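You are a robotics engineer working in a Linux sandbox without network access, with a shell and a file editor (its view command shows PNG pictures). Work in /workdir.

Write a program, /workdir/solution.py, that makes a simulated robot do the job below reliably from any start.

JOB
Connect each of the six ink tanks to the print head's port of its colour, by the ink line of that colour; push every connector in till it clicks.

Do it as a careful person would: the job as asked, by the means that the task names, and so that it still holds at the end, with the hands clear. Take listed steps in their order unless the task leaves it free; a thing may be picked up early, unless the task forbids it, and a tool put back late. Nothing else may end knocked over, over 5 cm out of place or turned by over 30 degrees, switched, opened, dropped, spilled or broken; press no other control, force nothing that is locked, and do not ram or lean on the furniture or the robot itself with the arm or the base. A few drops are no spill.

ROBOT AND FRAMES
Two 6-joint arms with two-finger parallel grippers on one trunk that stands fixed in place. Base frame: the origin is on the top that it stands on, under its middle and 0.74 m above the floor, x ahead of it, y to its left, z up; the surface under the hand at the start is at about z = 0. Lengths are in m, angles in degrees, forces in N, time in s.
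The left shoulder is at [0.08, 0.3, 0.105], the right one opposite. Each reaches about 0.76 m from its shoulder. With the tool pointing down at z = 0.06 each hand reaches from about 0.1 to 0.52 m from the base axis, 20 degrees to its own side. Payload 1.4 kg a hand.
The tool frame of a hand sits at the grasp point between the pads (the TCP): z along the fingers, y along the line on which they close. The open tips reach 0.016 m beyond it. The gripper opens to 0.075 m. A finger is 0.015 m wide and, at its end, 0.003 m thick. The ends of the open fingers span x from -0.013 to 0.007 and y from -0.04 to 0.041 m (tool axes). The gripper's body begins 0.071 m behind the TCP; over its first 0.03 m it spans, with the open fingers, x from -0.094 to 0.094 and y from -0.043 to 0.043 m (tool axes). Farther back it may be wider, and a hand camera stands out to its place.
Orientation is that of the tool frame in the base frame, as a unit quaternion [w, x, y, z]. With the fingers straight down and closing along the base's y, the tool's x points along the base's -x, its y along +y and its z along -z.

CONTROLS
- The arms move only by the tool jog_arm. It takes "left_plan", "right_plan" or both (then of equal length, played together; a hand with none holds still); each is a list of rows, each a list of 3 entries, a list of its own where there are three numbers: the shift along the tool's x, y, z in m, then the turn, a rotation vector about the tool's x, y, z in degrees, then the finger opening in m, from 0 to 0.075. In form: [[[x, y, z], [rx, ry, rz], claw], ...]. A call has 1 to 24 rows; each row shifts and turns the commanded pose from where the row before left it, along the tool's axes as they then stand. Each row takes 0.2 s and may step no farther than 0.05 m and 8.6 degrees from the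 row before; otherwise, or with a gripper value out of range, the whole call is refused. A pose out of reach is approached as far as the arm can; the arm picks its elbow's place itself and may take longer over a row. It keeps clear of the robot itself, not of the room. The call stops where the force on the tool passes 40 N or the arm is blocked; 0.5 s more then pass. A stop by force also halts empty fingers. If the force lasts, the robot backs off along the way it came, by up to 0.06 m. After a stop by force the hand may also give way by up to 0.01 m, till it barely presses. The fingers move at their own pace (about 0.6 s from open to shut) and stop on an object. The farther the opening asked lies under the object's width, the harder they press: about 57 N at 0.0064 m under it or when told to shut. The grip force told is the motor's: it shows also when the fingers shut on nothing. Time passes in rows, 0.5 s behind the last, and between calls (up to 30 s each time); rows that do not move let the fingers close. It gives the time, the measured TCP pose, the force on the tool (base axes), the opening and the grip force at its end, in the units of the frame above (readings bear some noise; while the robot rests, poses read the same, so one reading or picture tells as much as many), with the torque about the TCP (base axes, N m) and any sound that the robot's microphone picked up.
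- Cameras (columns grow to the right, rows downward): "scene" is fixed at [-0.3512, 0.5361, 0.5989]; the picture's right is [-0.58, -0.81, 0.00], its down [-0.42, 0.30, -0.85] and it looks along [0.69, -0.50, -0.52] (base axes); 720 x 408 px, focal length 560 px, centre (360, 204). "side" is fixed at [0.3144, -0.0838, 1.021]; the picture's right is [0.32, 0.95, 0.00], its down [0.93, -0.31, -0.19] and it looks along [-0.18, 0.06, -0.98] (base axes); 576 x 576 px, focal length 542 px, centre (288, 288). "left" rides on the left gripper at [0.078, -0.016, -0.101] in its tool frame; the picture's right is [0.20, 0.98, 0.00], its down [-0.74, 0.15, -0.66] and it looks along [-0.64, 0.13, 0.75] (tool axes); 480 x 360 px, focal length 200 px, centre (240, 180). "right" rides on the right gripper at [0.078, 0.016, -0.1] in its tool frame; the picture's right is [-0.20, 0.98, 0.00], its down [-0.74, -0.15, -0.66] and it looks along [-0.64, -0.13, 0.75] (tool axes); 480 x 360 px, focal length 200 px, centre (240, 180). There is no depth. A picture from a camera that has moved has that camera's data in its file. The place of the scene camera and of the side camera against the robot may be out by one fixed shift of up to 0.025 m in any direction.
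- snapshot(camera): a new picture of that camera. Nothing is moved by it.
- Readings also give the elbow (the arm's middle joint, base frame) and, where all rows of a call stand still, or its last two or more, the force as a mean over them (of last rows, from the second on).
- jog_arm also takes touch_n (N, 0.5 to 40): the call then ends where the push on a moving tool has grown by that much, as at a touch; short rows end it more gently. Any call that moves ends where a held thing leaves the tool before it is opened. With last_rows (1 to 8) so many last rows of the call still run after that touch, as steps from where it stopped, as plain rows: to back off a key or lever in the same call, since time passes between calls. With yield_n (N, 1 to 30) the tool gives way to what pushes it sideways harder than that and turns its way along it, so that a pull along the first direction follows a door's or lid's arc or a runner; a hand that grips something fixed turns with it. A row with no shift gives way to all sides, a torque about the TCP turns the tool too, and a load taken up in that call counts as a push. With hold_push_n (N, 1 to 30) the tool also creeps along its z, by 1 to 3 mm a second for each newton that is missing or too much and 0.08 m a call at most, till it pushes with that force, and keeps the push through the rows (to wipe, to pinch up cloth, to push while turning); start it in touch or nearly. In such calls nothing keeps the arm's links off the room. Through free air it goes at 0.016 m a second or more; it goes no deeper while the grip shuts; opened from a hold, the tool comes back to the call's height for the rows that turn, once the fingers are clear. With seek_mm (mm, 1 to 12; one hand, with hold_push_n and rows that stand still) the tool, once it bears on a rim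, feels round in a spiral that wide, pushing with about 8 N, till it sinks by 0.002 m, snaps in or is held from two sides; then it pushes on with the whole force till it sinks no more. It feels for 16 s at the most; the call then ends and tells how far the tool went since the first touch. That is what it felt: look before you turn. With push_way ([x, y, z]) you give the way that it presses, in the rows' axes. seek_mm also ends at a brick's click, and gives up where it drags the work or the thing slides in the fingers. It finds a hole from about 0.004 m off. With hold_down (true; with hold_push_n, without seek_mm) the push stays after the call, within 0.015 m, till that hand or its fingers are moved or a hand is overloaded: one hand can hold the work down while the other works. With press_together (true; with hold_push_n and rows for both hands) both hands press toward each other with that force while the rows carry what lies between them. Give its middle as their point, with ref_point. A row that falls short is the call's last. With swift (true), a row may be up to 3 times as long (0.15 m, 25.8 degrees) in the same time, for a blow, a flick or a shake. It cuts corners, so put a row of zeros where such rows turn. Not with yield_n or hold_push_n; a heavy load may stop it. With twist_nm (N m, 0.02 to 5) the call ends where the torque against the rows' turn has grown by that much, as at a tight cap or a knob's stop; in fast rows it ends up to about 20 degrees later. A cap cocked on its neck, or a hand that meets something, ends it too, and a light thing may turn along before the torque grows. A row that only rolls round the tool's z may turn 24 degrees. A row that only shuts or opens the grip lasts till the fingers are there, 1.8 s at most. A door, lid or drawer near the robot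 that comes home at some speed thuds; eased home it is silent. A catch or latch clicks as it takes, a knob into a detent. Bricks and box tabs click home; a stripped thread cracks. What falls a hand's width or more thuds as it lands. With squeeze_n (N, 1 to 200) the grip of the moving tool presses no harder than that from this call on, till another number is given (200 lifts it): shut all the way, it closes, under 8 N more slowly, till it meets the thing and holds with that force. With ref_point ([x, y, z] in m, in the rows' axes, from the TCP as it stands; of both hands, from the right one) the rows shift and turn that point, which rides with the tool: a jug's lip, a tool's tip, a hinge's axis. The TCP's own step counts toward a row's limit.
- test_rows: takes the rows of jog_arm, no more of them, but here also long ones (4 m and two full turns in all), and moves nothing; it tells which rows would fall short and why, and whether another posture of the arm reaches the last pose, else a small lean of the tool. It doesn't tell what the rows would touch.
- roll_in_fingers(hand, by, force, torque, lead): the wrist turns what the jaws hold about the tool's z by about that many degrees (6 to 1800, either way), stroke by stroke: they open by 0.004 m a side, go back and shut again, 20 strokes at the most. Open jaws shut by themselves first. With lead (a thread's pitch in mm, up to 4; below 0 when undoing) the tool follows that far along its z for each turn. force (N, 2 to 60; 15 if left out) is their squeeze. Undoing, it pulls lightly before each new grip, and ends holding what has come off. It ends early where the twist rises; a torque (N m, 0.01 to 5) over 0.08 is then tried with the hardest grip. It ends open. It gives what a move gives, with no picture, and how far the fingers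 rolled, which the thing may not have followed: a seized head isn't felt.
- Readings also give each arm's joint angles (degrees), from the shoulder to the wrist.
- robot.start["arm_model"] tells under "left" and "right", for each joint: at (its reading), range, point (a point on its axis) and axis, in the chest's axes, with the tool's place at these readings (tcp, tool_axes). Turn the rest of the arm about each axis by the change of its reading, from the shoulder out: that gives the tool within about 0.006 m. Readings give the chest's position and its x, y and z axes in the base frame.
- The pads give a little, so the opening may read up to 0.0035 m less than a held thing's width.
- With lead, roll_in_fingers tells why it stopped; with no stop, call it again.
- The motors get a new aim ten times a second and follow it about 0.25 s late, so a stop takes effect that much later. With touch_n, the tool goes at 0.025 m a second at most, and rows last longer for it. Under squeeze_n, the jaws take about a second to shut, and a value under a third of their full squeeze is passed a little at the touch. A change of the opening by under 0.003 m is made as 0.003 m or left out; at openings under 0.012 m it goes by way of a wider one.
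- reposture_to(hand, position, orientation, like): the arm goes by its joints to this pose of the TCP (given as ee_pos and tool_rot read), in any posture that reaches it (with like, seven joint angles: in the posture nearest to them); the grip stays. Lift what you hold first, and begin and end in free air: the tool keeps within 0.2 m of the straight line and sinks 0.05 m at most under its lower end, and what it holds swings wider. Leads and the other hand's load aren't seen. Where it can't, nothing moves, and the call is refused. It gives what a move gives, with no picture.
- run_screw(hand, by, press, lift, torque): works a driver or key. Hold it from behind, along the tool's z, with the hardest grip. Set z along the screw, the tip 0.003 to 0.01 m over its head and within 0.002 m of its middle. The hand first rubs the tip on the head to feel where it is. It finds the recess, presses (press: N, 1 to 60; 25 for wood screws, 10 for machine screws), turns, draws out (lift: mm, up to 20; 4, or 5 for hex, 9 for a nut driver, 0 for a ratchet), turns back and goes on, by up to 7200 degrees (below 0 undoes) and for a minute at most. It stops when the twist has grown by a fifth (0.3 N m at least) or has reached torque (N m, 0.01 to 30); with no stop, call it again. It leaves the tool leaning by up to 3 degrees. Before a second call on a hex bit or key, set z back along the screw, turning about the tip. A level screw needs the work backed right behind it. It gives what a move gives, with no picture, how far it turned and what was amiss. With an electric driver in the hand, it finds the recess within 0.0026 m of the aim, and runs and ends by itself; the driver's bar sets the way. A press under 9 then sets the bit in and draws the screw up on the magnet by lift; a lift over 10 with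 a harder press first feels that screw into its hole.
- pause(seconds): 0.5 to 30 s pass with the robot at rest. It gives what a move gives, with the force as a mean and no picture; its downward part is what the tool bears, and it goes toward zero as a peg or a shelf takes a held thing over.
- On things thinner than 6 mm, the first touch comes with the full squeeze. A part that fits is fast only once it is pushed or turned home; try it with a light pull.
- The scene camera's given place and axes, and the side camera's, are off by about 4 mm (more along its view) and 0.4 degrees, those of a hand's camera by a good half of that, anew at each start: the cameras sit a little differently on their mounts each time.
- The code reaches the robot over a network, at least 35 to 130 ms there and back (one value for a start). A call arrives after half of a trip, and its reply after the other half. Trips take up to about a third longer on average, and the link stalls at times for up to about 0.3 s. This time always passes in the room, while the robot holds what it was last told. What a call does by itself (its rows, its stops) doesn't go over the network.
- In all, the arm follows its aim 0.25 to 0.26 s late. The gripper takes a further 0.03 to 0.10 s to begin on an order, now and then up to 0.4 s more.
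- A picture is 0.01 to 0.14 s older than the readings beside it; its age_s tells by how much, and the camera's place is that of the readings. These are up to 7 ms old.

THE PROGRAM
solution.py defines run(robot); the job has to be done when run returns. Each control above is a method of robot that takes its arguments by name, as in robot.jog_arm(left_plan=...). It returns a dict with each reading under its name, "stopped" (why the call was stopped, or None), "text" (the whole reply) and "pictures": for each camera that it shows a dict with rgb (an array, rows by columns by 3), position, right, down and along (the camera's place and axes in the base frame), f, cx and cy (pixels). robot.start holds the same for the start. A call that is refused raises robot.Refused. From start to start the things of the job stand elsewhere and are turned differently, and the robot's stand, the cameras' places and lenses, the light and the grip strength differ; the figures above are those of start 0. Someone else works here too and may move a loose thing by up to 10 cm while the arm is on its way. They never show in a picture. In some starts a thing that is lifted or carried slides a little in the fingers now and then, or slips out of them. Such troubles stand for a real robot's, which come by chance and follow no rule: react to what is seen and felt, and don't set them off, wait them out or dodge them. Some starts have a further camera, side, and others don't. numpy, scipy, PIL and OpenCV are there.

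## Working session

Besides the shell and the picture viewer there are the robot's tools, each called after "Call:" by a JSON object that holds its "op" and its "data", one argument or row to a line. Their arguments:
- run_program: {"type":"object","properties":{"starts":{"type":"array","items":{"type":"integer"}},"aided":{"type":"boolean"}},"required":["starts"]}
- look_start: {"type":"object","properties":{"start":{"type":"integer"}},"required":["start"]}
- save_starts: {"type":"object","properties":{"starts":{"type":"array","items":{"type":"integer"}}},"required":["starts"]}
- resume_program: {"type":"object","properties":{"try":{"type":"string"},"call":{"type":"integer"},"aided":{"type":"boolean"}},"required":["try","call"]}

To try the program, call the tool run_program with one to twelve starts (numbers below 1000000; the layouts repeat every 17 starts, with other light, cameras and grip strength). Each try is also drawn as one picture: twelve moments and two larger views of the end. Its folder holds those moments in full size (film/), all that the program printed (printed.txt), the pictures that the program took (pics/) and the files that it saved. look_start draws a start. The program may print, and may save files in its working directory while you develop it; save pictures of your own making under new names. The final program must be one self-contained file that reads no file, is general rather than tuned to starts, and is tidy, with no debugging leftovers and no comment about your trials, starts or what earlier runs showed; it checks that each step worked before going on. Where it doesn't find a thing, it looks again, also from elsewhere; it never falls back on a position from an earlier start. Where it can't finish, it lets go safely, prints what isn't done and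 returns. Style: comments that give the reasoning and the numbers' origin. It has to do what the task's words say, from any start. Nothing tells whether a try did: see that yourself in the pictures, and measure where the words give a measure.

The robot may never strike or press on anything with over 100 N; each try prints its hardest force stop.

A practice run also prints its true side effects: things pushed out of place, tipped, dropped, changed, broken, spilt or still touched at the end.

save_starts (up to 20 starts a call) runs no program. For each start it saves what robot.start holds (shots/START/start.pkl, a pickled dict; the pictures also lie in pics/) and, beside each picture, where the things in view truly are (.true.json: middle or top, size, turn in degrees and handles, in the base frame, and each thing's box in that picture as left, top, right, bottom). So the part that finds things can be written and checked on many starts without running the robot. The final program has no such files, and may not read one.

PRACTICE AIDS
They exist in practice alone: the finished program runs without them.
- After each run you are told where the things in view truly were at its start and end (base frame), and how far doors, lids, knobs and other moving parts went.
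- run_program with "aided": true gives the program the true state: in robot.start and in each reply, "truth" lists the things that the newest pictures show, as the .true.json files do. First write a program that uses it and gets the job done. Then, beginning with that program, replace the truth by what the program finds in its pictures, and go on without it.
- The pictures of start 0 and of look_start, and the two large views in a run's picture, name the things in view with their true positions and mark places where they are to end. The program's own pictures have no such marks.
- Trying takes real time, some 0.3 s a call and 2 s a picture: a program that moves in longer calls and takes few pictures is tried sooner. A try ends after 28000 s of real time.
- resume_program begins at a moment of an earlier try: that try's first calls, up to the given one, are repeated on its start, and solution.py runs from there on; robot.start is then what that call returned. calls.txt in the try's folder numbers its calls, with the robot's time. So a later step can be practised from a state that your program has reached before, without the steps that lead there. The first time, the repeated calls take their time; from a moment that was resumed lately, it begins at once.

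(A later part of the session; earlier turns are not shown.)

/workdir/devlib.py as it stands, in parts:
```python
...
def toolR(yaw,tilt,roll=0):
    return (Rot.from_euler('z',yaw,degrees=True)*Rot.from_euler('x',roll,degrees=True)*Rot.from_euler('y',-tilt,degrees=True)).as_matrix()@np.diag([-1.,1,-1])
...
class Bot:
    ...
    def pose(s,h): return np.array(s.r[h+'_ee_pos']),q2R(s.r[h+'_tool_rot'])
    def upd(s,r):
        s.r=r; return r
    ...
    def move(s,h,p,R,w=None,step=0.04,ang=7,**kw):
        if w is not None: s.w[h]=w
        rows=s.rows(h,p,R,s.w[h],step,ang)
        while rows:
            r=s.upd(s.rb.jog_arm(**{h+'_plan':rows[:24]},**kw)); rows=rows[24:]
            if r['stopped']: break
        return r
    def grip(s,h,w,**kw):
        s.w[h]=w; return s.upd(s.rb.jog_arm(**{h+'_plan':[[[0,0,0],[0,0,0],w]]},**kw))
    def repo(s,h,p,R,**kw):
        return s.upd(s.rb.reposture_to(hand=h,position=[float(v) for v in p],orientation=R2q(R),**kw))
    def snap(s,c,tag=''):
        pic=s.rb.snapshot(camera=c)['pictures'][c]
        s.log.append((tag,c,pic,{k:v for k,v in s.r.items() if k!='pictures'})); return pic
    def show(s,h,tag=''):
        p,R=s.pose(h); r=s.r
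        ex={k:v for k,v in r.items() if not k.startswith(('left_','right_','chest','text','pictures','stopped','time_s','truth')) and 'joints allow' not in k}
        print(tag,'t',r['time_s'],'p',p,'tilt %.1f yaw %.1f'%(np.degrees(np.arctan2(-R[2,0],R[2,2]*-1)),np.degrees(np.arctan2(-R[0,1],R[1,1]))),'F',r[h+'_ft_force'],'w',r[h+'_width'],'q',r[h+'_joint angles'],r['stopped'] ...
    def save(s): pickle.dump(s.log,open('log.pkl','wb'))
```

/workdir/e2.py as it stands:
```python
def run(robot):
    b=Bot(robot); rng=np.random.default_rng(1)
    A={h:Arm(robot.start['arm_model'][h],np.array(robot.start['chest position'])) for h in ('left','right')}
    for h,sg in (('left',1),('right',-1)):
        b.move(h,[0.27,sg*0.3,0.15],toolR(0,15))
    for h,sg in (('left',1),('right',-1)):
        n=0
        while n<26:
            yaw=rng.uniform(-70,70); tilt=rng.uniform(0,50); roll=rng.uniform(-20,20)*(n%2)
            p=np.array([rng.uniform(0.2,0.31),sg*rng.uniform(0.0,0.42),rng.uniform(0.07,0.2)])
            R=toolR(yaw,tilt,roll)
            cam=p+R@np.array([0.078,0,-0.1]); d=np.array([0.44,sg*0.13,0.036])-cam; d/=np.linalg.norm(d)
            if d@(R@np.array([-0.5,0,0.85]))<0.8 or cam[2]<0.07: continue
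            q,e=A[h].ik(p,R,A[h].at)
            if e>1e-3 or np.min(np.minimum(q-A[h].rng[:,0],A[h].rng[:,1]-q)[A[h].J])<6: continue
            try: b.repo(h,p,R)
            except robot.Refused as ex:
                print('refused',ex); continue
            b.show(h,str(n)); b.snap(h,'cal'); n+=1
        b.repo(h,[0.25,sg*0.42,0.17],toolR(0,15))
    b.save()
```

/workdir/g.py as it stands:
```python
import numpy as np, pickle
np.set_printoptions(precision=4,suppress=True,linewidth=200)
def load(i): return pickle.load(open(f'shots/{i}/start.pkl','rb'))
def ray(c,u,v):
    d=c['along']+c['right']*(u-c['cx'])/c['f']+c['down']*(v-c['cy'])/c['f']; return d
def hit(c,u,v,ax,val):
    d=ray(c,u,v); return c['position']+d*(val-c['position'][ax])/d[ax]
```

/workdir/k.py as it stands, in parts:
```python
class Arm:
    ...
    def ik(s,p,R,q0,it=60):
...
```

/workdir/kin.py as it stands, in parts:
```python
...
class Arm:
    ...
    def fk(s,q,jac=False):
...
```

Call:
{"op": "run_program", "data": {
  "starts": [5,0,12]
}}

```text
start 5: the program ran to its end; ended at 79 s after 109 calls; force stops 0; side effects: none; picture: runs/005_start5/film.png
truly, at the start (base frame, m): yellow ink line middle [0.168, 0.081, 0.003]; yellow connector middle [0.148, 0.333, 0.008], turned 5.0 degrees; yellow connector middle [0.188, -0.172, 0.008], turned 5.0 degrees; green ink line middle [0.213, -0.033, 0.003]; green connector middle [0.211, 0.22, 0.008], turned 0.0 degrees; green connector middle [0.214, -0.286, 0.008], turned 0.0 degrees; cyan ink line middle [0.264, -0.074, 0.003]; cyan connector middle [0.267, 0.179, 0.008], turned -1.0 degrees; cyan connector middle [0.261, -0.327, 0.008], turned -1.0 degrees; orange ink line middle [0.305, 0.046, 0.003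]; orange connector middle [0.332, 0.297, 0.008], turned -6.0 degrees; orange connector middle [0.279, -0.206, 0.008], turned -6.0 degrees; black ink line middle [0.324, -0.053, 0.003]; black connector middle [0.335, 0.2, 0.008], turned -3.0 degrees; black connector middle [0.313, -0.306, 0.008], turned -3.0 degrees; magenta ink line middle [0.371, -0.042, 0.003]
truly, at the end (base frame, m): yellow ink line middle [0.168, 0.081, 0.003]; yellow connector middle [0.148, 0.333, 0.008], turned 5.0 degrees; yellow connector middle [0.188, -0.172, 0.008], turned 5.0 degrees; green ink line middle [0.213, -0.033, 0.003]; green connector middle [0.211, 0.22, 0.008], turned 0.0 degrees; green connector middle [0.214, -0.286, 0.008], turned 0.0 degrees; cyan ink line middle [0.264, -0.074, 0.003]; cyan connector middle [0.267, 0.179, 0.008], turned -1.0 degrees; cyan connector middle [0.261, -0.327, 0.008], turned -1.0 degrees; orange ink line middle [0.305, 0.046, 0.003]; orange connector middle [0.332, 0.297, 0.008], turned -6.0 degrees; orange connector middle [0.279, -0.206, 0.008], turned -6.0 degrees; black ink line middle [0.324, -0.053, 0.003]; black connector middle [0.335, 0.2, 0.008], turned -3.0 degrees; black connector middle [0.313, -0.306, 0.008], turned -3.0 degrees; magenta ink line middle [0.371, -0.042, 0.003]
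.4 F [-1.1, 0.7, -1.1] w 0.075 q [-13.6, -2.4, 0.0, 99.5, 81.4, 88.0, -60.0] None {}
9 t 54.8 p [ 0.3036 -0.3425  0.1965] tilt 41.3 yaw 26.7 F [0.6, -1.6, 1.9] w 0.075 q [-20.5, -28.0, 0.0, 115.0, 58.8, 64.4, -41.3] None {}
10 t 56.6 p [ 0.2669 -0.1045  0.0831] tilt 23.8 yaw -42.0 F [-2.3, -3.3, -1.3] w 0.075 q [48.8, 3.3, 0.0, 109.9, 67.0, 113.8, 90.9] None {}
11 t 57.8 p [ 0.3079 -0.1709  0.1088] tilt 31.8 yaw -3.3 F [3.1, 2.7, 2.3] w 0.075 q [36.3, -11.7, 0.0, 120.6, 48.1, 113.1, 33.6] None {}
12 t 58.9 p [ 0.2247 -0.1352  0.1402] tilt 14.1 yaw 20.4 F [-1.5, -1.8, -2.7] w 0.075 q [44.9, -11.6, 0.0, 110.7, 68.0, 95.9, 23.8] None {}
13 t 60.4 p [ 0.2189 -0.2586  0.0753] tilt 17.3 yaw -14.1 F [1.6, 0.5, 1.5] w 0.075 q [-4.3, -37.4, 0.0, 142.8, 53.5, 75.5, 15.4] None {}
14 t 61.8 p [ 0.2776 -0.1288  0.137 ] tilt 22.2 yaw 25.5 F [-2.6, -2.4, -2.6] w 0.075 q [39.2, -9.5, 0.0, 110.8, 57.2, 95.0, 12.8] None {}
15 t 63.1 p [ 0.2177 -0.1144  0.1243] tilt 19.3 yaw -33.1 F [1.4, 1.5, 0.9] w 0.075 q [52.7, -8.6, 0.0, 111.5, 73.9, 109.2, 85.6] None {}
16 t 64.9 p [ 0.3004 -0.3604  0.0987] tilt 27.5 yaw 30.0 F [-1.0, 0.4, 0.3] w 0.075 q [-20.8, -15.7, 0.0, 124.5, 53.1, 69.1, -47.5] None {}
refused it found no way there; nothing moved
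17 t 66.2 p [ 0.2311 -0.2642  0.1743] tilt 36.5 yaw 29.5 F [-0.1, -0.6, -0.3] w 0.075 q [-10.1, -36.3, 0.0, 121.4, 70.4, 59.8, -29.0] None {}
18 t 67.6 p [ 0.21   -0.1583  0.1298] tilt 45.3 yaw 54.7 F [1.2, -0.2, 2.1] w 0.075 q [35.2, -48.1, 0.0, 140.4, 44.0, 76.2, -13.9] None {}
19 t 68.8 p [ 0.202  -0.1214  0.1711] tilt 21.2 yaw 55.1 F [-0.1, -0.9, -3.1] w 0.075 q [58.6, -18.5, 0.0, 110.0, 67.6, 99.8, 0.1] None {}
20 t 69.9 p [ 0.2017 -0.0712  0.1677] tilt 33.2 yaw 41.3 F [0.2, 1.1, 2.4] w 0.075 q [62.4, -19.9, 0.0, 114.3, 54.1, 101.4, 17.9] None {}
21 t 71.5 p [ 0.2365 -0.2921  0.1399] tilt 16.8 yaw -18.5 F [-0.8, 0.4, -1.1] w 0.075 q [-5.3, -29.0, 0.0, 122.7, 68.0, 85.6, 15.3] None {}
22 t 72.7 p [ 0.2522 -0.1986  0.1824] tilt 36.3 yaw 54.0 F [-0.1, -0.9, -1.6] w 0.075 q [17.8, -30.7, 0.0, 117.4, 62.8, 69.4, -30.4] None {}
23 t 74.3 p [ 0.3083 -0.0174  0.1776] tilt 46.9 yaw -23.9 F [-0.9, -3.5, -2.6] w 0.075 q [62.2, 2.9, 0.0, 97.3, 57.4, 135.5, 84.8] None {}
24 t 76.3 p [ 0.2753 -0.3039  0.1442] tilt 44.6 yaw 60.6 F [2.7, -0.6, 1.6] w 0.075 q [-24.3, -19.8, 0.0, 120.5, 74.0, 45.6, -82.9] None {}
25 t 77.4 p [ 0.2113 -0.3816  0.1681] tilt 25.4 yaw 40.5 F [0.3, 1.7, -3.5] w 0.075 q [-35.9, -34.4, 0.0, 119.2, 78.1, 68.0, -75.5] None {}

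start 0: the program ran to its end; ended at 75 s after 109 calls; force stops 0; side effects: none; picture: runs/005_start0/film.png
truly, at the start (base frame, m): yellow ink line middle [0.166, -0.05, 0.003]; yellow connector middle [0.118, 0.198, 0.008], turned 11.0 degrees; yellow connector middle [0.215, -0.299, 0.008], turned 11.0 degrees; green ink line middle [0.22, 0.143, 0.003]; green connector middle [0.213, 0.395, 0.008], turned 2.0 degrees; green connector middle [0.227, -0.11, 0.008], turned 2.0 degrees; cyan ink line middle [0.28, -0.091, 0.003]; cyan connector middle [0.308, 0.157, 0.008], turned -17.0 degrees; cyan connector middle [0.29, -0.344, 0.008], turned 4.0 degrees; orange ink line middle [0.253, 0.029, 0.003]; orange connector middle [0.261, 0.282, 0.008], turned -1.0 degrees; orange connector middle [0.245, -0.223, 0.008], turned -2.0 degrees; black ink line middle [0.325, -0.034, 0.003]; black connector middle [0.319, 0.219, 0.008], turned 2.0 degrees; black connector middle [0.332, -0.287, 0.008], turned 1.0 degrees; magenta ink line middle [0.346, 0.053, 0.003]
truly, at the end (base frame, m): yellow ink line middle [0.166, -0.05, 0.003]; yellow connector middle [0.118, 0.198, 0.008], turned 11.0 degrees; yellow connector middle [0.215, -0.299, 0.008], turned 11.0 degrees; green ink line middle [0.22, 0.143, 0.003]; green connector middle [0.213, 0.395, 0.008], turned 2.0 degrees; green connector middle [0.227, -0.11, 0.008], turned 2.0 degrees; cyan ink line middle [0.28, -0.091, 0.003]; cyan connector middle [0.308, 0.157, 0.008], turned -17.0 degrees; cyan connector middle [0.29, -0.344, 0.008], turned 4.0 degrees; orange ink line middle [0.253, 0.029, 0.003]; orange connector middle [0.261, 0.282, 0.008], turned -1.0 degrees;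 orange connector middle [0.245, -0.223, 0.008], turned -2.0 degrees; black ink line middle [0.325, -0.034, 0.003]; black connector middle [0.319, 0.219, 0.008], turned 2.0 degrees; black connector middle [0.332, -0.287, 0.008], turned 1.0 degrees; magenta ink line middle [0.346, 0.053, 0.003]
2.5 yaw 46.5 F [3.5, -0.5, 1.9] w 0.075 q [-13.6, -2.3, 0.0, 99.2, 81.5, 87.9, -60.0] None {}
9 t 52.3 p [ 0.3027 -0.3415  0.1972] tilt 41.4 yaw 27.1 F [1.5, 0.1, 2.2] w 0.075 q [-20.5, -28.0, 0.0, 114.8, 59.4, 64.1, -41.7] None {}
10 t 54.0 p [ 0.2675 -0.1047  0.0836] tilt 23.5 yaw -42.3 F [-0.8, 0.6, 0.1] w 0.075 q [48.5, 3.3, 0.0, 109.8, 67.1, 113.6, 91.0] None {}
11 t 55.2 p [ 0.3089 -0.171   0.1084] tilt 31.9 yaw -3.6 F [2.8, 1.3, 2.4] w 0.075 q [36.3, -11.6, 0.0, 120.7, 47.8, 113.2, 33.7] None {}
12 t 56.1 p [ 0.2246 -0.1342  0.1403] tilt 14.0 yaw 20.1 F [-2.0, -2.1, -2.1] w 0.075 q [45.0, -11.3, 0.0, 110.4, 68.2, 95.9, 24.2] None {}
13 t 57.5 p [ 0.2178 -0.2588  0.0746] tilt 17.1 yaw -13.8 F [1.8, 0.7, 1.2] w 0.075 q [-4.4, -37.3, 0.0, 142.9, 53.8, 75.3, 14.8] None {}
14 t 58.9 p [ 0.2789 -0.1281  0.1365] tilt 22.2 yaw 25.0 F [-1.2, -2.3, -1.9] w 0.075 q [39.0, -9.3, 0.0, 110.7, 57.0, 94.9, 13.1] None {}
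15 t 60.1 p [ 0.2167 -0.1155  0.1243] tilt 19.1 yaw -33.1 F [1.8, 1.8, 0.5] w 0.075 q [52.6, -8.4, 0.0, 111.4, 74.4, 109.0, 85.5] None {}
16 t 61.8 p [ 0.2996 -0.3593  0.0987] tilt 27.4 yaw 30.0 F [2.3, -1.5, 0.5] w 0.075 q [-20.7, -16.0, 0.0, 124.8, 53.1, 69.1, -47.2] None {}
refused it found no way there; nothing moved
17 t 62.9 p [ 0.2308 -0.2642  0.1742] tilt 36.1 yaw 29.3 F [0.1, -1.9, -0.6] w 0.075 q [-10.1, -35.9, 0.0, 121.2, 70.8, 59.8, -29.0] None {}
18 t 64.3 p [ 0.2104 -0.1585  0.1296] tilt 45.0 yaw 53.8 F [1.0, 2.0, 2.4] w 0.075 q [35.4, -47.8, 0.0, 140.2, 44.2, 76.8, -13.0] None {}
19 t 65.5 p [ 0.2018 -0.1209  0.1717] tilt 20.9 yaw 55.2 F [-0.8, -2.4, -2.2] w 0.075 q [58.7, -18.2, 0.0, 109.6, 68.0, 99.7, 0.0] None {}
20 t 66.5 p [ 0.2025 -0.0714  0.1666] tilt 33.4 yaw 41.1 F [1.9, 1.6, 2.0] w 0.075 q [62.6, -19.9, 0.0, 114.6, 53.8, 101.9, 18.0] None {}
21 t 68.1 p [ 0.2366 -0.292   0.1397] tilt 16.9 yaw -17.5 F [1.5, -0.6, 1.9] w 0.075 q [-4.9, -29.0, 0.0, 122.7, 68.0, 85.9, 14.5] None {}
22 t 69.2 p [ 0.2533 -0.199   0.1819] tilt 36.1 yaw 54.0 F [0.1, -0.2, -1.4] w 0.075 q [18.0, -30.8, 0.0, 117.5, 62.6, 69.9, -30.4] None {}
23 t 70.8 p [ 0.3079 -0.0192  0.1771] tilt 46.8 yaw -24.2 F [0.3, -0.4, 2.6] w 0.075 q [62.1, 2.8, 0.0, 97.5, 57.8, 135.6, 85.1] None {}
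24 t 72.6 p [ 0.2736 -0.3031  0.1444] tilt 44.6 yaw 61.1 F [1.4, -2.1, 1.8] w 0.075 q [-24.3, -19.5, 0.0, 120.2, 74.9, 45.5, -83.6] None {}
25 t 73.6 p [ 0.2121 -0.3811  0.1691] tilt 25.3 yaw 40.7 F [0.2, -0.9, 1.7] w 0.075 q [-35.5, -34.5, 0.0, 119.1, 78.1, 68.2, -75.4] None {}

start 12: the program ran to its end; ended at 73 s after 109 calls; force stops 0; side effects: none; picture: runs/005_start12/film.png
truly, at the start (base frame, m): yellow ink line middle [0.151, -0.253, 0.003]; yellow connector middle [0.199, -0.004, 0.008], turned -11.0 degrees; yellow connector middle [0.102, -0.501, 0.008], turned -11.0 degrees; green ink line middle [0.214, -0.112, 0.003]; green connector middle [0.207, 0.141, 0.008], turned 2.0 degrees; green connector middle [0.222, -0.365, 0.008], turned 2.0 degrees; cyan ink line middle [0.297, -0.296, 0.003]; cyan connector middle [0.261, -0.046, 0.008], turned 4.0 degrees; cyan connector middle [0.333, -0.546, 0.008], turned 8.0 degrees; orange ink line middle [0.277, -0.19, 0.004]; orange connector middle [0.271, 0.062, 0.008], turned 5.0 degrees; orange connector middle [0.295, -0.438, 0.008], turned 20.0 degrees; black ink line middle [0.315, -0.279, 0.004]; black connector middle [0.339, -0.028, 0.008], turned -1.0 degrees; black connector middle [0.278, -0.527, 0.008], turned -1.0 degrees; magenta ink line middle [0.356, -0.189, 0.003]
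truly, at the end (base frame, m): yellow ink line middle [0.151, -0.253, 0.003]; yellow connector middle [0.199, -0.004, 0.008], turned -11.0 degrees; yellow connector middle [0.102, -0.501, 0.008], turned -11.0 degrees; green ink line middle [0.214, -0.112, 0.003]; green connector middle [0.207, 0.141, 0.008], turned 2.0 degrees; green connector middle [0.222, -0.365, 0.008], turned 2.0 degrees; cyan ink line middle [0.297, -0.296, 0.003]; cyan connector middle [0.261, -0.046, 0.008], turned 4.0 degrees; cyan connector middle [0.333, -0.546, 0.008], turned 8.0 degrees; orange ink line middle [0.277, -0.19, 0.004]; orange connector middle [0.271, 0.062, 0.008], turned 5.0 degrees; orange connector middle [0.295, -0.438, 0.008], turned 20.0 degrees; black ink line middle [0.315, -0.279, 0.004]; black connector middle [0.339, -0.028, 0.008], turned -1.0 degrees; black connector middle [0.278, -0.527, 0.008], turned -1.0 degrees; magenta ink line middle [0.356, -0.189, 0.003]
3 yaw 46.3 F [-3.3, 1.0, -2.7] w 0.075 q [-13.6, -2.2, 0.0, 99.3, 81.6, 88.0, -59.9] None {}
9 t 51.2 p [ 0.3037 -0.342   0.1967] tilt 41.1 yaw 26.9 F [0.4, -2.3, 1.7] w 0.075 q [-20.3, -27.8, 0.0, 114.7, 59.2, 64.5, -41.6] None {}
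10 t 52.8 p [ 0.2667 -0.1049  0.0832] tilt 23.7 yaw -42.1 F [-2.0, -3.2, -0.7] w 0.075 q [48.6, 3.1, 0.0, 110.1, 66.9, 113.6, 90.8] None {}
11 t 54.0 p [ 0.3084 -0.1711  0.1083] tilt 32.1 yaw -3.8 F [1.5, 3.4, 1.9] w 0.075 q [36.3, -11.9, 0.0, 120.9, 47.7, 113.2, 34.0] None {}
12 t 55.0 p [ 0.2248 -0.1352  0.1398] tilt 14.0 yaw 20.4 F [-1.4, -1.1, -2.2] w 0.075 q [44.8, -11.6, 0.0, 110.7, 68.0, 95.8, 23.7] None {}
13 t 56.3 p [ 0.219  -0.2588  0.0754] tilt 17.3 yaw -14.1 F [0.8, 0.4, 2.3] w 0.075 q [-4.4, -37.2, 0.0, 142.8, 53.5, 75.3, 15.3] None {}
14 t 57.6 p [ 0.2784 -0.1291  0.1365] tilt 22.3 yaw 25.2 F [-1.9, -2.3, -2.5] w 0.075 q [39.1, -9.5, 0.0, 110.9, 57.0, 95.0, 12.9] None {}
15 t 58.9 p [ 0.2172 -0.1151  0.1246] tilt 19.3 yaw -33.4 F [0.9, 0.3, 2.7] w 0.075 q [52.7, -8.5, 0.0, 111.4, 74.2, 109.1, 85.8] None {}
16 t 60.5 p [ 0.3004 -0.36    0.0987] tilt 27.2 yaw 29.8 F [1.9, 0.5, 0.5] w 0.075 q [-20.6, -16.0, 0.0, 124.7, 52.9, 69.4, -47.0] None {}
refused it found no way there; nothing moved
17 t 61.6 p [ 0.231  -0.2642  0.1745] tilt 36.1 yaw 29.3 F [-0.6, 1.4, -0.5] w 0.075 q [-9.9, -36.1, 0.0, 121.2, 70.6, 60.1, -28.8] None {}
18 t 62.9 p [ 0.2097 -0.1578  0.1302] tilt 45.2 yaw 54.9 F [0.1, -0.9, 1.5] w 0.075 q [35.6, -47.9, 0.0, 140.2, 44.2, 76.5, -13.9] None {}
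19 t 64.1 p [ 0.2017 -0.1208  0.1713] tilt 21.2 yaw 55.2 F [-0.3, -1.9, -3.2] w 0.075 q [58.8, -18.4, 0.0, 109.9, 67.6, 99.9, 0.1] None {}
20 t 65.0 p [ 0.2025 -0.0714  0.1672] tilt 33.5 yaw 41.1 F [1.6, 2.5, 2.6] w 0.075 q [62.5, -20.0, 0.0, 114.6, 53.8, 101.7, 18.0] None {}
21 t 66.5 p [ 0.2364 -0.2924  0.1402] tilt 16.6 yaw -18.6 F [0.4, 0.5, 2.1] w 0.075 q [-4.9, -28.8, 0.0, 122.4, 68.3, 86.2, 15.5] None {}
22 t 67.6 p [ 0.252  -0.1992  0.1819] tilt 36.2 yaw 53.8 F [0.7, -0.5, -0.8] w 0.075 q [17.7, -30.8, 0.0, 117.5, 62.8, 69.4, -30.4] None {}
23 t 69.2 p [ 0.3082 -0.0183  0.1773] tilt 47.0 yaw -24.0 F [0.2, 0.6, 1.5] w 0.075 q [62.2, 2.9, 0.0, 97.5, 57.5, 135.8, 84.9] None {}
24 t 71.0 p [ 0.2752 -0.3036  0.1441] tilt 44.6 yaw 60.4 F [0.7, 0.8, -0.3] w 0.075 q [-24.2, -19.9, 0.0, 120.5, 73.9, 45.7, -82.5] None {}
25 t 71.9 p [ 0.2118 -0.3817  0.168 ] tilt 25.2 yaw 40.5 F [-0.7, 0.9, -2.2] w 0.075 q [-35.6, -34.2, 0.0, 119.2, 78.1, 68.2, -75.4] None {}
```

```bash
cd /workdir; cat > pd0.py <<'E'
import cv2, numpy as np
def ring_candidates(rgb):
    m=rgb.min(2).astype(np.float32)
    m=cv2.resize(m,None,fx=2,fy=2,interpolation=cv2.INTER_CUBIC)
    hi=cv2.blur(cv2.dilate(m,np.ones((41,41),np.uint8)),(21,21))
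    out=[]
    for frac in (0.55,0.45,0.68):
        dark=(m<frac*hi).astype(np.uint8)
        cs,H=cv2.findContours(dark,cv2.RETR_TREE,cv2.CHAIN_APPROX_NONE)
        if H is None: continue
        H=H[0]
        for i,c in enumerate(cs):
            j=H[i][2]
            if j<0 or H[j][0]>=0 or len(c)<40 or len(cs[j])<16 or H[j][2]<0: continue
            if cv2.contourArea(c,True)>0: continue
            e=cv2.fitEllipse(c); e2=cv2.fitEllipse(cs[j])
            a=np.pi*e[1][0]*e[1][1]/4
            if abs(cv2.contourArea(c)/a-1)>0.03: continue
            ra=np.sqrt(e2[1][0]*e2[1][1]/(e[1][0]*e[1][1]))
            if not 0.4<ra<0.7 or np.hypot(*np.subtract(e[0],e2[0]))>0.08*min(e[1]): continue
            k=H[j][2]; cc=cs[k].reshape(-1,2).mean(0)
            ctr=(np.array(e2[0])*1.45-np.array(e[0])*0.45+0.5)/2
            if any(np.hypot(*(ctr-o['c']))<4 for o in out): continue
            msk=np.zeros(m.shape,np.uint8); cv2.ellipse(msk,(e[0],(e[1][0]*0.78,e[1][1]*0.78),e[2]),1,1)
            ys,xs=np.nonzero(msk); col=np.median(rgb[ys//2,xs//2],0)
            out.append(dict(c=ctr,outer=(c.reshape(-1,2)+0.5)/2,inner=(cs[j].reshape(-1,2)+0.5)/2,ratio=ra,size=max(e[1])/2,col=col,dot=(cs[k].reshape(-1,2)+0.5)/2))
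    return out
NAMES=['cyan','magenta','yellow','black','orange','green']
def colname(c):
    h,s,v=cv2.cvtColor(np.uint8([[c]]),cv2.COLOR_RGB2HSV)[0,0].astype(float); h*=2
    if s<110 or v<45: return 'black'
    ref={'cyan':198,'magenta':328,'yellow':50,'orange':22,'green':135}
    return min(ref,key=lambda k:abs((h-ref[k]+180)%360-180))
E
cat > cal0.py <<'E'
import pickle,sys
from pd0 import *
from g import *
for st in (5,0,12):
    L=pickle.load(open(f'runs/005_start{st}/log.pkl','rb')); D=[]
    for tag,h,pic,r in L:
        C=ring_candidates(pic['rgb'])
        for c in C: c['name']=colname(c['col'])
        D.append((h,{k:v for k,v in pic.items() if k!='rgb'},r,C))
    pickle.dump(D,open(f'cal{st}.pkl','wb'))
    print(st,[len(d[3]) for d in D], np.median([c['ratio'] for d in D for c in d[3]]))
    for h,pic,r,C in D[:3]+D[26:29]:
        print(h,[(c['name'][:2],*hit(pic,*c['c'],0,0.44)[1:].round(3).tolist()) for c in C])
E
python3 cal0.py
```

```text
5 [8, 10, 4, 5, 5, 7, 3, 4, 5, 5, 5, 6, 7, 7, 8, 9, 6, 10, 5, 7, 7, 5, 7, 5, 6, 9, 11, 6, 6, 5, 4, 7, 6, 3, 3, 10, 5, 6, 7, 4, 11, 6, 4, 9, 8, 9, 9, 4, 6, 6, 5, 4] 0.6003524089822195
left [('cy', 0.277, 0.046), ('ma', 0.23, 0.045), ('ye', 0.183, 0.045), ('bl', 0.137, 0.045), ('or', 0.09, 0.044), ('gr', 0.044, 0.044), ('ma', -0.058, 0.043), ('cy', -0.105, 0.043)]
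left [('cy', 0.274, 0.048), ('ma', 0.228, 0.048), ('ye', 0.182, 0.048), ('bl', 0.135, 0.048), ('gr', 0.043, 0.048), ('ma', -0.059, 0.049), ('cy', -0.105, 0.049), ('ye', -0.201, 0.049), ('gr', -0.248, 0.049), ('or', -0.296, 0.049)]
left [('cy', 0.272, 0.047), ('ma', 0.226, 0.045), ('or', 0.087, 0.043), ('gr', 0.04, 0.041)]
right [('gr', -0.226, 0.033), ('ye', -0.183, 0.031), ('bl', -0.139, 0.029), ('cy', -0.095, 0.027), ('ma', -0.05, 0.025), ('gr', 0.05, 0.02), ('or', 0.098, 0.018), ('bl', 0.146, 0.015), ('ye', 0.195, 0.013), ('ma', 0.245, 0.01), ('cy', 0.296, 0.008)]
right [('or', -0.284, 0.012), ('gr', -0.238, 0.012), ('ye', -0.191, 0.011), ('bl', -0.143, 0.01), ('cy', -0.094, 0.009), ('ma', -0.045, 0.008)]
right [('bl', 0.19, 0.012), ('bl', 0.084, 0.014), ('cy', -0.076, 0.017), ('bl', -0.126, 0.018), ('ye', -0.174, 0.019), ('gr', -0.221, 0.02)]
0 [8, 9, 4, 3, 3, 7, 3, 4, 5, 3, 4, 6, 7, 7, 6, 5, 6, 8, 4, 6, 5, 6, 8, 4, 5, 8, 10, 5, 5, 4, 3, 7, 5, 2, 4, 12, 4, 4, 5, 3, 8, 4, 6, 8, 8, 9, 9, 3, 8, 6, 6, 5] 0.616165582574735
left [('cy', 0.27, 0.053), ('ma', 0.225, 0.053), ('ye', 0.179, 0.053), ('bl', 0.133, 0.053), ('or', 0.086, 0.053), ('gr', 0.04, 0.053), ('ma', -0.061, 0.053), ('cy', -0.107, 0.052)]
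left [('cy', 0.265, 0.055), ('ma', 0.219, 0.056), ('ye', 0.174, 0.056), ('bl', 0.128, 0.057), ('gr', 0.036, 0.058), ('ma', -0.065, 0.059), ('ye', -0.206, 0.061), ('bl', -0.253, 0.061), ('or', -0.3, 0.062)]
left [('ma', 0.224, 0.053), ('or', 0.086, 0.048), ('gr', 0.039, 0.047), ('cy', 0.268, 0.054)]
right [('or', -0.256, 0.045), ('gr', -0.211, 0.047), ('ye', -0.165, 0.049), ('bl', -0.119, 0.051), ('ma', -0.026, 0.056), ('gr', 0.077, 0.062), ('bl', 0.174, 0.067), ('ye', 0.223, 0.069), ('ma', 0.273, 0.072), ('cy', 0.323, 0.074)]
right [('or', -0.253, 0.051), ('ye', -0.163, 0.054), ('bl', -0.118, 0.056), ('cy', -0.071, 0.057), ('ma', -0.025, 0.058)]
right [('bl', -0.114, 0.063), ('ye', -0.161, 0.061), ('gr', -0.206, 0.059), ('gr', 0.084, 0.071), ('or', 0.133, 0.072)]
12 [5, 8, 3, 0, 1, 5, 2, 1, 3, 3, 2, 4, 3, 3, 4, 4, 4, 8, 0, 1, 4, 3, 6, 4, 5, 6, 6, 8, 5, 9, 3, 9, 7, 7, 6, 12, 7, 9, 8, 7, 6, 7, 9, 12, 7, 6, 7, 8, 8, 10, 6, 7] 0.6041274941583528
left [('cy', 0.074, 0.062), ('ma', 0.029, 0.063), ('ye', -0.015, 0.065), ('bl', -0.059, 0.066), ('or', -0.102, 0.067)]
left [('bl', -0.338, 0.075), ('ma', 0.023, 0.063), ('ye', -0.022, 0.065), ('bl', -0.066, 0.066), ('ma', -0.25, 0.073), ('ye', -0.381, 0.077), ('bl', -0.424, 0.078), ('or', -0.467, 0.08)]
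left [('cy', 0.08, 0.056), ('ma', 0.035, 0.055), ('ye', -0.009, 0.054)]
right [('ma', -0.248, 0.05), ('gr', -0.149, 0.046), ('or', -0.104, 0.045), ('ye', -0.012, 0.042), ('ma', 0.035, 0.04), ('cy', 0.082, 0.039)]
right [('gr', -0.146, 0.036), ('or', -0.099, 0.034), ('bl', -0.052, 0.032), ('gr', -0.421, 0.051), ('ye', -0.378, 0.049), ('bl', -0.334, 0.047), ('cy', -0.29, 0.044), ('ma', -0.245, 0.042)]
right [('cy', 0.096, 0.033), ('ma', 0.046, 0.035), ('or', -0.099, 0.04), ('gr', -0.146, 0.042), ('ma', -0.247, 0.045)]
```

```bash
cd /workdir; cat > cal1.py <<'E'
import pickle,sys
from g import *
from kin import *
from scipy.optimize import least_squares
ST=['cyan','magenta','yellow','black','orange','green']; HD=['magenta','cyan','black','yellow','green','orange']
def grav(A,q):
    p,R,J,P=A.fk(q,True)
    masses=[(1.2,(P[1]+P[2])/2,1),(0.9,(P[2]+P[3])/2,2),(0.4,P[4],3),(0.4,P[5],4),(0.6,p+R@np.array([-0.04,0,-0.08]),5)]
    t=np.zeros(6)
    for m,c,l in masses:
        for j in range(l+1): t[j]+=np.cross(c-P[j],[0,0,-9.81*m])@J[3:,j]
    return t,J,p,R
for st,off in ((5,0),(0,0.0),(12,-0.195)):
  D=pickle.load(open(f'cal{st}.pkl','rb')); s=load(st)
  A={h:Arm(s['arm_model'][h],np.array(s['chest position'])) for h in ('left','right')}
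  obs=[];prev={h:np.array(s[h+'_joint angles']) for h in A}
  for h,pic,r,C in D:
    q=np.array(r[h+'_joint angles']); t,J,p,R=grav(A[h],q); sg=np.sign(q-prev[h])[A[h].J]; prev[h]=q
    o=[]
    for c in C:
        y=hit(pic,*c['c'],0,0.44)[1]-off
        b=0 if y>0 else 1; k=(ST,HD)[b].index(c['name']); ye=(0.28,-0.05)[b]-0.046*k
        if abs(y-ye)<0.045: o.append((b,k,*c['c']))
    if o: obs.append((h,pic,t,J,p,R,sg,np.array(o)))
  def res(x,mode,ret=False):
    out=[];errs=[]
    for h,pic,t,J,p,R,sg,o in obs:
        a=x[10:40] if h=='left' else x[40:70]
        dq=a[:6]+(a[12:18]*t if mode>0 else 0)+(a[18:24]*np.tanh(t/0.1) if mode>1 else 0)+(a[24:30]*sg if mode>2 else 0)
        tw=J@np.radians(dq); dR=Rot.from_rotvec(tw[3:]).as_matrix()
        errs.append(np.r_[tw[:3]*1000,np.degrees(tw[3:])])
        Rc=np.array([pic['right'],pic['down'],pic['along']]).T
        pc=p+tw[:3]+dR@(pic['position']-p+Rc@a[6:9]/1000); Rc=dR@Rc@Rot.from_rotvec(np.radians(a[9:12])).as_matrix()
        W=x[:10].reshape(2,5)[o[:,0].astype(int)]; d=(2.5-o[:,1])*W[:,4]
        X=np.c_[W[:,0]-d*np.sin(W[:,3]),W[:,1]+d*np.cos(W[:,3]),W[:,2]]
        Y=(X-pc)@Rc; out.append((Y[:,:2]/Y[:,2:]*pic['f']+[240,180]-o[:,2:]).ravel())
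    if ret: return np.concatenate(out),np.array(errs)
    sig=np.tile(np.r_[[3]*6,[2.5]*3,[0.3]*3,[2]*6,[1]*6,[1]*6],2)
    return np.r_[np.concatenate(out)/0.5,x[10:]/sig]
  x0=np.r_[0.44,0.16+off,0.04,0,0.046,0.44,-0.16+off,0.04,0,0.046,np.zeros(60)]
  for mode in (0,1,2,3):
    S=least_squares(res,x0,args=(mode,),loss='soft_l1',x_scale=np.r_[[1e-3]*10,np.ones(60)],max_nfev=15); x0=S.x
    r,errs=res(S.x,mode,True); print(st,'mode',mode,'rms',np.sqrt(np.mean(r**2)).round(2),'med',np.median(abs(r)).round(2),S.x[:10])
    if mode in(0,3):
      for a in (S.x[10:40],S.x[40:]): print('  ',' | '.join(' '.join('%.2f'%v for v in a[i:i+6]) for i in range(0,30 if mode else 12,6)))
  print('  err mean L',errs[:20].mean(0).round(1),'R',errs[-20:].mean(0).round(1),'sd',errs[-20:].std(0).round(1))
E
time python3 cal1.py
```

```text
5 mode 0 rms 1.42 med 0.36 [ 0.4398  0.1704  0.0383  0.0058  0.0462  0.4443 -0.159   0.0384  0.0075  0.0459]
   -1.37 0.88 -0.10 0.87 -0.84 1.14 | 0.40 2.53 3.51 -0.08 0.10 0.03
   2.25 -0.34 0.84 -2.87 3.80 2.58 | -0.33 1.44 -2.64 -0.09 0.05 0.25
5 mode 1 rms 1.4 med 0.17 [ 0.4375  0.1722  0.0336  0.0232  0.0459  0.4457 -0.157   0.0336  0.0267  0.0461]
5 mode 2 rms 1.39 med 0.17 [ 0.4371  0.1724  0.0335  0.0229  0.0459  0.4454 -0.157   0.0334  0.0265  0.0461]
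5 mode 3 rms 1.39 med 0.14 [ 0.4366  0.1721  0.0334  0.0219  0.0459  0.4446 -0.1574  0.0333  0.0256  0.0461]
   -1.40 -0.42 0.90 -0.35 -0.82 1.40 | 0.60 0.47 6.44 -0.08 0.03 -0.02 | 0.00 0.05 -0.01 0.45 0.78 0.34 | -0.00 0.31 0.10 0.72 0.08 1.58 | -0.01 0.02 0.01 0.04 -0.07 -0.11
   2.53 -0.55 1.07 -2.82 3.79 2.80 | 0.15 -0.97 -1.21 -0.22 0.02 0.05 | 0.00 0.06 -0.06 0.36 0.31 -0.08 | 0.00 0.17 0.11 -0.20 0.14 -0.21 | 0.04 0.01 0.01 -0.01 -0.04 -0.06
  err mean L [-3.6  4.6 -5.8 -0.4  1.8  2.3] R [ 4.8  3.6 -2.3 -1.3 -2.2 -1.1] sd [2.6 5.8 2.7 1.8 1.8 0.6]
0 mode 0 rms 1.4 med 0.65 [ 0.4354  0.1651  0.0387  0.0002  0.0467  0.4352 -0.1662  0.0391 -0.0001  0.047 ]
   -1.08 1.73 -0.60 2.27 -1.38 0.85 | 0.40 1.47 -1.72 -0.48 0.52 -0.73
   -0.88 1.97 -2.10 5.23 0.72 1.35 | 0.07 0.51 -1.84 0.36 -0.39 0.37
0 mode 1 rms 0.82 med 0.23 [ 0.4263  0.1588  0.0383 -0.0122  0.0457  0.4221 -0.1687  0.0386 -0.0114  0.0458]
0 mode 2 rms 0.81 med 0.24 [ 0.4261  0.159   0.0379 -0.0124  0.0457  0.4221 -0.1684  0.0381 -0.0112  0.0458]
0 mode 3 rms 0.74 med 0.2 [ 0.4251  0.1597  0.0382 -0.0113  0.0457  0.4217 -0.1675  0.0384 -0.0096  0.0458]
   0.06 -0.42 0.71 0.98 -1.50 1.74 | 0.50 3.53 0.92 0.07 0.03 -0.01 | 0.00 0.09 0.08 0.09 0.33 0.30 | 0.00 0.06 0.08 0.72 0.02 1.08 | 0.03 -0.03 -0.05 -0.01 -0.09 -0.09
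   -0.40 -1.53 1.29 1.13 0.45 2.06 | -0.90 0.74 0.81 -0.06 -0.20 -0.12 | 0.00 0.02 -0.13 0.61 1.66 0.14 | -0.00 1.20 0.13 2.86 -0.17 0.38 | -0.02 0.00 -0.01 -0.05 -0.07 -0.03
  err mean L [-11.3  -0.5  -7.2  -0.6   3.    1. ] R [-15.8  -7.3  -6.6  -1.1   4.1  -2.3] sd [4.7 9.6 3.5 2.3 1.3 0.2]
12 mode 0 rms 0.78 med 0.45 [ 0.4376 -0.0319  0.0401  0.0005  0.0455  0.4407 -0.3597  0.0387  0.0003  0.046 ]
   -2.13 1.39 -0.57 2.45 -2.74 -0.70 | 1.30 0.87 -4.56 -0.07 0.28 -0.43
   -0.07 0.19 0.15 -0.75 -1.13 1.46 | 0.38 1.98 4.63 0.01 -0.58 0.37
12 mode 1 rms 0.51 med 0.28 [ 0.4355 -0.0287  0.0359  0.0195  0.0456  0.4424 -0.3559  0.0349  0.0152  0.0458]
12 mode 2 rms 0.47 med 0.24 [ 0.4353 -0.0285  0.0352  0.0188  0.0456  0.442  -0.356   0.0342  0.0148  0.0458]
12 mode 3 rms 0.37 med 0.18 [ 0.4341 -0.0281  0.0349  0.0201  0.0457  0.4404 -0.3556  0.0345  0.0158  0.0457]
   -2.14 -0.14 -0.27 0.97 -2.81 0.07 | 1.60 1.65 -2.62 0.13 0.09 -0.01 | 0.00 0.09 0.22 0.09 1.08 0.23 | 0.00 0.06 -0.03 1.43 0.06 0.71 | 0.09 0.01 -0.01 0.01 -0.04 -0.06
   0.62 -1.37 0.16 -1.12 -1.06 2.02 | -1.48 2.82 5.17 0.19 -0.14 0.01 | 0.00 0.09 0.10 -0.01 0.05 0.29 | 0.00 1.33 0.02 0.16 0.19 1.01 | 0.06 -0.02 -0.02 -0.03 -0.06 -0.09
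  err mean L [-9.5  6.7 -7.5 -0.5  3.9  1.3] R [-1.4  6.1 -3.7  1.4  0.6 -0.8] sd [2.9 1.1 1.4 0.2 0.6 0.4]
real	0m19.752s
user	0m30.030s
sys	0m0.040s
```

```bash
cd /workdir; ls
```

```text
cal0.pkl
cal0.py
cal1.py
cal12.pkl
cal5.pkl
devlib.py
e1.py
e2.py
g.py
k.py
kin.py
mont.py
pd0.py
pics
runs
shots
solution.py
start0
viz
```

```bash
cd /workdir; cat > dev2.py <<'E'
LOGF=None
def log(*a):
    global LOGF
    if LOGF is None: LOGF=open('dev.txt','w')
    print(*a,file=LOGF,flush=True)
def grav(A,q):
    p,R,J,P=A.fk(q,True)
    masses=[(1.2,(P[1]+P[2])/2,1),(0.9,(P[2]+P[3])/2,2),(0.4,P[4],3),(0.4,P[5],4),(0.6,p+R@np.array([-0.04,0,-0.08]),5)]
    t=np.zeros(6)
    for m,c,l in masses:
        for j in range(l+1): t[j]+=np.cross(c-P[j],[0,0,-9.81*m])@J[3:,j]
    return t,J,p,R
CAL={'left':np.array([[-1.40,-0.42,0.90,-0.35,-0.82,1.40],[0.00,0.05,-0.01,0.45,0.78,0.34],[-0.00,0.31,0.10,0.72,0.08,1.58]]),
 'right':np.array([[2.53,-0.55,1.07,-2.82,3.79,2.80],[0.00,0.06,-0.06,0.36,0.31,-0.08],[0.00,0.17,0.11,-0.20,0.14,-0.21]])}
class Bot2(Bot):
    def __init__(s,robot):
        super().__init__(robot)
        s.A={h:Arm(robot.start['arm_model'][h],np.array(robot.start['chest position'])) for h in ('left','right')}
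    def tw(s,h,q):
        t,J,p,R=grav(s.A[h],q); c=CAL[h]; return J@np.radians(c[0]+c[1]*t+c[2]*np.tanh(t/0.1))
    def true(s,h):
        p,R=s.pose(h); tw=s.tw(h,np.array(s.r[h+'_joint angles'])); return p+tw[:3],Rot.from_rotvec(tw[3:]).as_matrix()@R
    def toread(s,h,p,R):
        q,e=s.A[h].ik(np.array(p),R,s.r[h+'_joint angles'],200); tw=s.tw(h,q)
        if e>1e-3: log('IK',e,q)
        return np.array(p)-tw[:3],Rot.from_rotvec(-tw[3:]).as_matrix()@R
    def go(s,h,p,R,w=None,n=1,**kw):
        for _ in range(n): r=s.move(h,*s.toread(h,p,R),w,**kw)
        return r
    def jump(s,h,p,R): return s.repo(h,*s.toread(h,p,R))
    def show(s,h,tag=''):
        p,R=s.true(h); r=s.r
        ex={k:v for k,v in r.items() if not k.startswith(('left_','right_','chest','text','pictures','stopped','time_s','truth')) and 'joints allow' not in k}
        log(tag,'t',r['time_s'],'p',p,'tilt %.1f yaw %.1f'%(np.degrees(np.arctan2(-R[2,0],R[2,2]*-1)),np.degrees(np.arctan2(-R[0,1],R[1,1]))),'F',r[h+'_ft_force'],'w',r[h+'_width'],r[h+'_finger_force'],(r['stopped'] or '')[:70],ex or '')
    def conn(s,name,near):
        T=[t for t in s.rb.snapshot(camera='side')['truth']+s.rb.snapshot(camera='scene')['truth'] if t['name']==name+' connector']
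        return min(T,key=lambda t:np.hypot(t['centre'][0]-near[0],t['centre'][1]-near[1])) if T else None
def hd(a): return np.array([np.cos(np.radians(a)),np.sin(np.radians(a)),0])
E
cat > e3.py <<'E'
def run(robot):
    b=Bot2(robot); Z=np.array([0,0,1.]); h='left'; TH=43
    c=np.array([0.332,0.297,0.0075]); head=84
    b.go(h,[0.28,0.28,0.15],toolR(30,15),0.04)
    R=toolR(head,TH); g=c-0.003*hd(head)-R[:,2]*0.008
    b.go(h,g+0.06*Z,R,n=2); b.show(h,'above'); b.snap(h,'above')
    b.go(h,g+0.015*Z,R,n=2); b.show(h,'near'); 
    b.go(h,g-0.012*Z,R,step=0.004,touch_n=5); b.show(h,'touch'); b.snap(h,'touch')
    p,_=b.true(h); b.go(h,np.r_[g[:2],p[2]+0.001],R); b.show(h,'up')
    b.grip(h,0); b.show(h,'grip'); b.snap(h,'grip')
    b.go(h,g+0.06*Z,R); b.show(h,'lift'); b.snap(h,'lift')
    port=np.array([0.4366,0.1721,0.0334])+(2.5-4)*0.046*hd(91.25); n=hd(1.25)
    R=toolR(1.25,TH); dz=p[2]+0.001-0.0075
    pre=port-n*0.045+dz*Z
    b.go(h,pre+0.05*Z-0.03*n,R); b.go(h,pre,R,n=3); b.show(h,'pre'); b.snap(h,'pre')
    b.go('right',[0.33,-0.2,0.16],toolR(20,20),0.075)
    b.go('right',[0.385,-0.03,0.06],toolR(65,40)); b.show('right','watch'); b.snap('right','watch')
    way=[float(v) for v in b.true(h)[1].T@n]
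    b.go(h,pre+0.03*n,R,step=0.005,touch_n=5); b.show(h,'touch'); b.snap(h,'t'); b.snap('right','watch')
    r=b.upd(robot.jog_arm(left_plan=[[[0,0,0],[0,0,0],0]]*6,hold_push_n=25,seek_mm=5,push_way=way)); b.show(h,'seek'); log(r['text'])
    b.snap(h,'s'); b.snap('right','watch')
    b.grip(h,0.035); b.show(h,'open'); b.snap('right','watch')
    p,_=b.true(h); b.go(h,p+0.05*Z-0.02*n,R); b.snap(h,'after'); b.snap('right','watch')
    b.go('right',[0.30,-0.3,0.16],toolR(0,20),0.04)
    b.snap('side')
    # re-lay: black left end, reversed grasp
    t=b.conn('black',(0.335,0.2)); log(t); c=np.array(t['centre']); head=90+t['yaw']
    b.go(h,[0.30,0.2,0.12],toolR(-20,10),0.04)
    R=toolR(head-180,0); g=c+0.009*Z
    b.go(h,g+0.06*Z,R,n=2); b.snap(h,'above2'); b.go(h,g+0.012*Z,R,n=2); b.go(h,g-0.012*Z,R,step=0.004,touch_n=5); b.show(h,'touch')
    p,_=b.true(h); b.go(h,np.r_[g[:2],p[2]+0.001],R); b.grip(h,0); b.show(h,'grip'); b.snap(h,'grip2')
    b.go(h,g+0.03*Z,R); R=toolR(25-180,0); g2=np.array([0.33,0.14,p[2]+0.001])
    b.go(h,g2+0.03*Z,R); b.show(h,'turned'); b.snap('side'); b.go(h,g2,R,n=2); b.show(h,'down'); b.snap(h,'down2')
    b.grip(h,0.04); b.snap(h,'open2'); b.go(h,g2+0.08*Z,R); b.snap(h,'up2')
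    b.go(h,[0.28,0.35,0.15],toolR(0,15)); log(b.conn('black',g2)); robot.pause(seconds=5); log(b.conn('black',g2))
    b.save()
E
cat devlib.py k.py dev2.py e3.py > solution.py; python3 -c "import solution; print('ok')"
```

```text
ok
```

Call:
{"op": "run_program", "data": {
  "starts": [5],
  "aided": true
}}

```text
start 5: the program ran to its end; ended at 76 s after 62 calls; force stops 0; side effects: none; picture: runs/006_start5/film.png
truly, at the start (base frame, m): yellow ink line middle [0.168, 0.081, 0.003]; yellow connector middle [0.148, 0.333, 0.008], turned 5.0 degrees; yellow connector middle [0.188, -0.172, 0.008], turned 5.0 degrees; green ink line middle [0.213, -0.033, 0.003]; green connector middle [0.211, 0.22, 0.008], turned 0.0 degrees; green connector middle [0.214, -0.286, 0.008], turned 0.0 degrees; cyan ink line middle [0.264, -0.074, 0.003]; cyan connector middle [0.267, 0.179, 0.008], turned -1.0 degrees; cyan connector middle [0.261, -0.327, 0.008], turned -1.0 degrees; orange ink line middle [0.305, 0.046, 0.003]; orange connector middle [0.332, 0.297, 0.008], turned -6.0 degrees; orange connector middle [0.279, -0.206, 0.008], turned -6.0 degrees; black ink line middle [0.324, -0.053, 0.003]; black connector middle [0.335, 0.2, 0.008], turned -3.0 degrees; black connector middle [0.313, -0.306, 0.008], turned -3.0 degrees; magenta ink line middle [0.371, -0.042, 0.003]
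truly, at the end (base frame, m): yellow ink line middle [0.168, 0.081, 0.003]; yellow connector middle [0.148, 0.333, 0.008], turned 5.0 degrees; yellow connector middle [0.188, -0.172, 0.008], turned 5.0 degrees; green ink line middle [0.213, -0.033, 0.003]; green connector middle [0.211, 0.22, 0.008], turned 0.0 degrees; green connector middle [0.214, -0.286, 0.008], turned 0.0 degrees; cyan ink line middle [0.253, -0.074, 0.003]; cyan connector middle [0.267, 0.177, 0.008], turned -10.0 degrees; cyan connector middle [0.261, -0.327, 0.008], turned -1.0 degrees; orange ink line middle [0.275, -0.01, 0.006]; orange connector middle [0.415, 0.106, 0.01], turned -98.0 degrees; orange connector middle [0.283, -0.24, 0.008], turned 3.0 degrees; black ink line middle [0.286, -0.071, 0.003]; black connector middle [0.334, 0.15, 0.008], turned -49.0 degrees; black connector middle [0.312, -0.316, 0.008], turned -6.0 degrees; magenta ink line middle [0.371, -0.042, 0.003]
```

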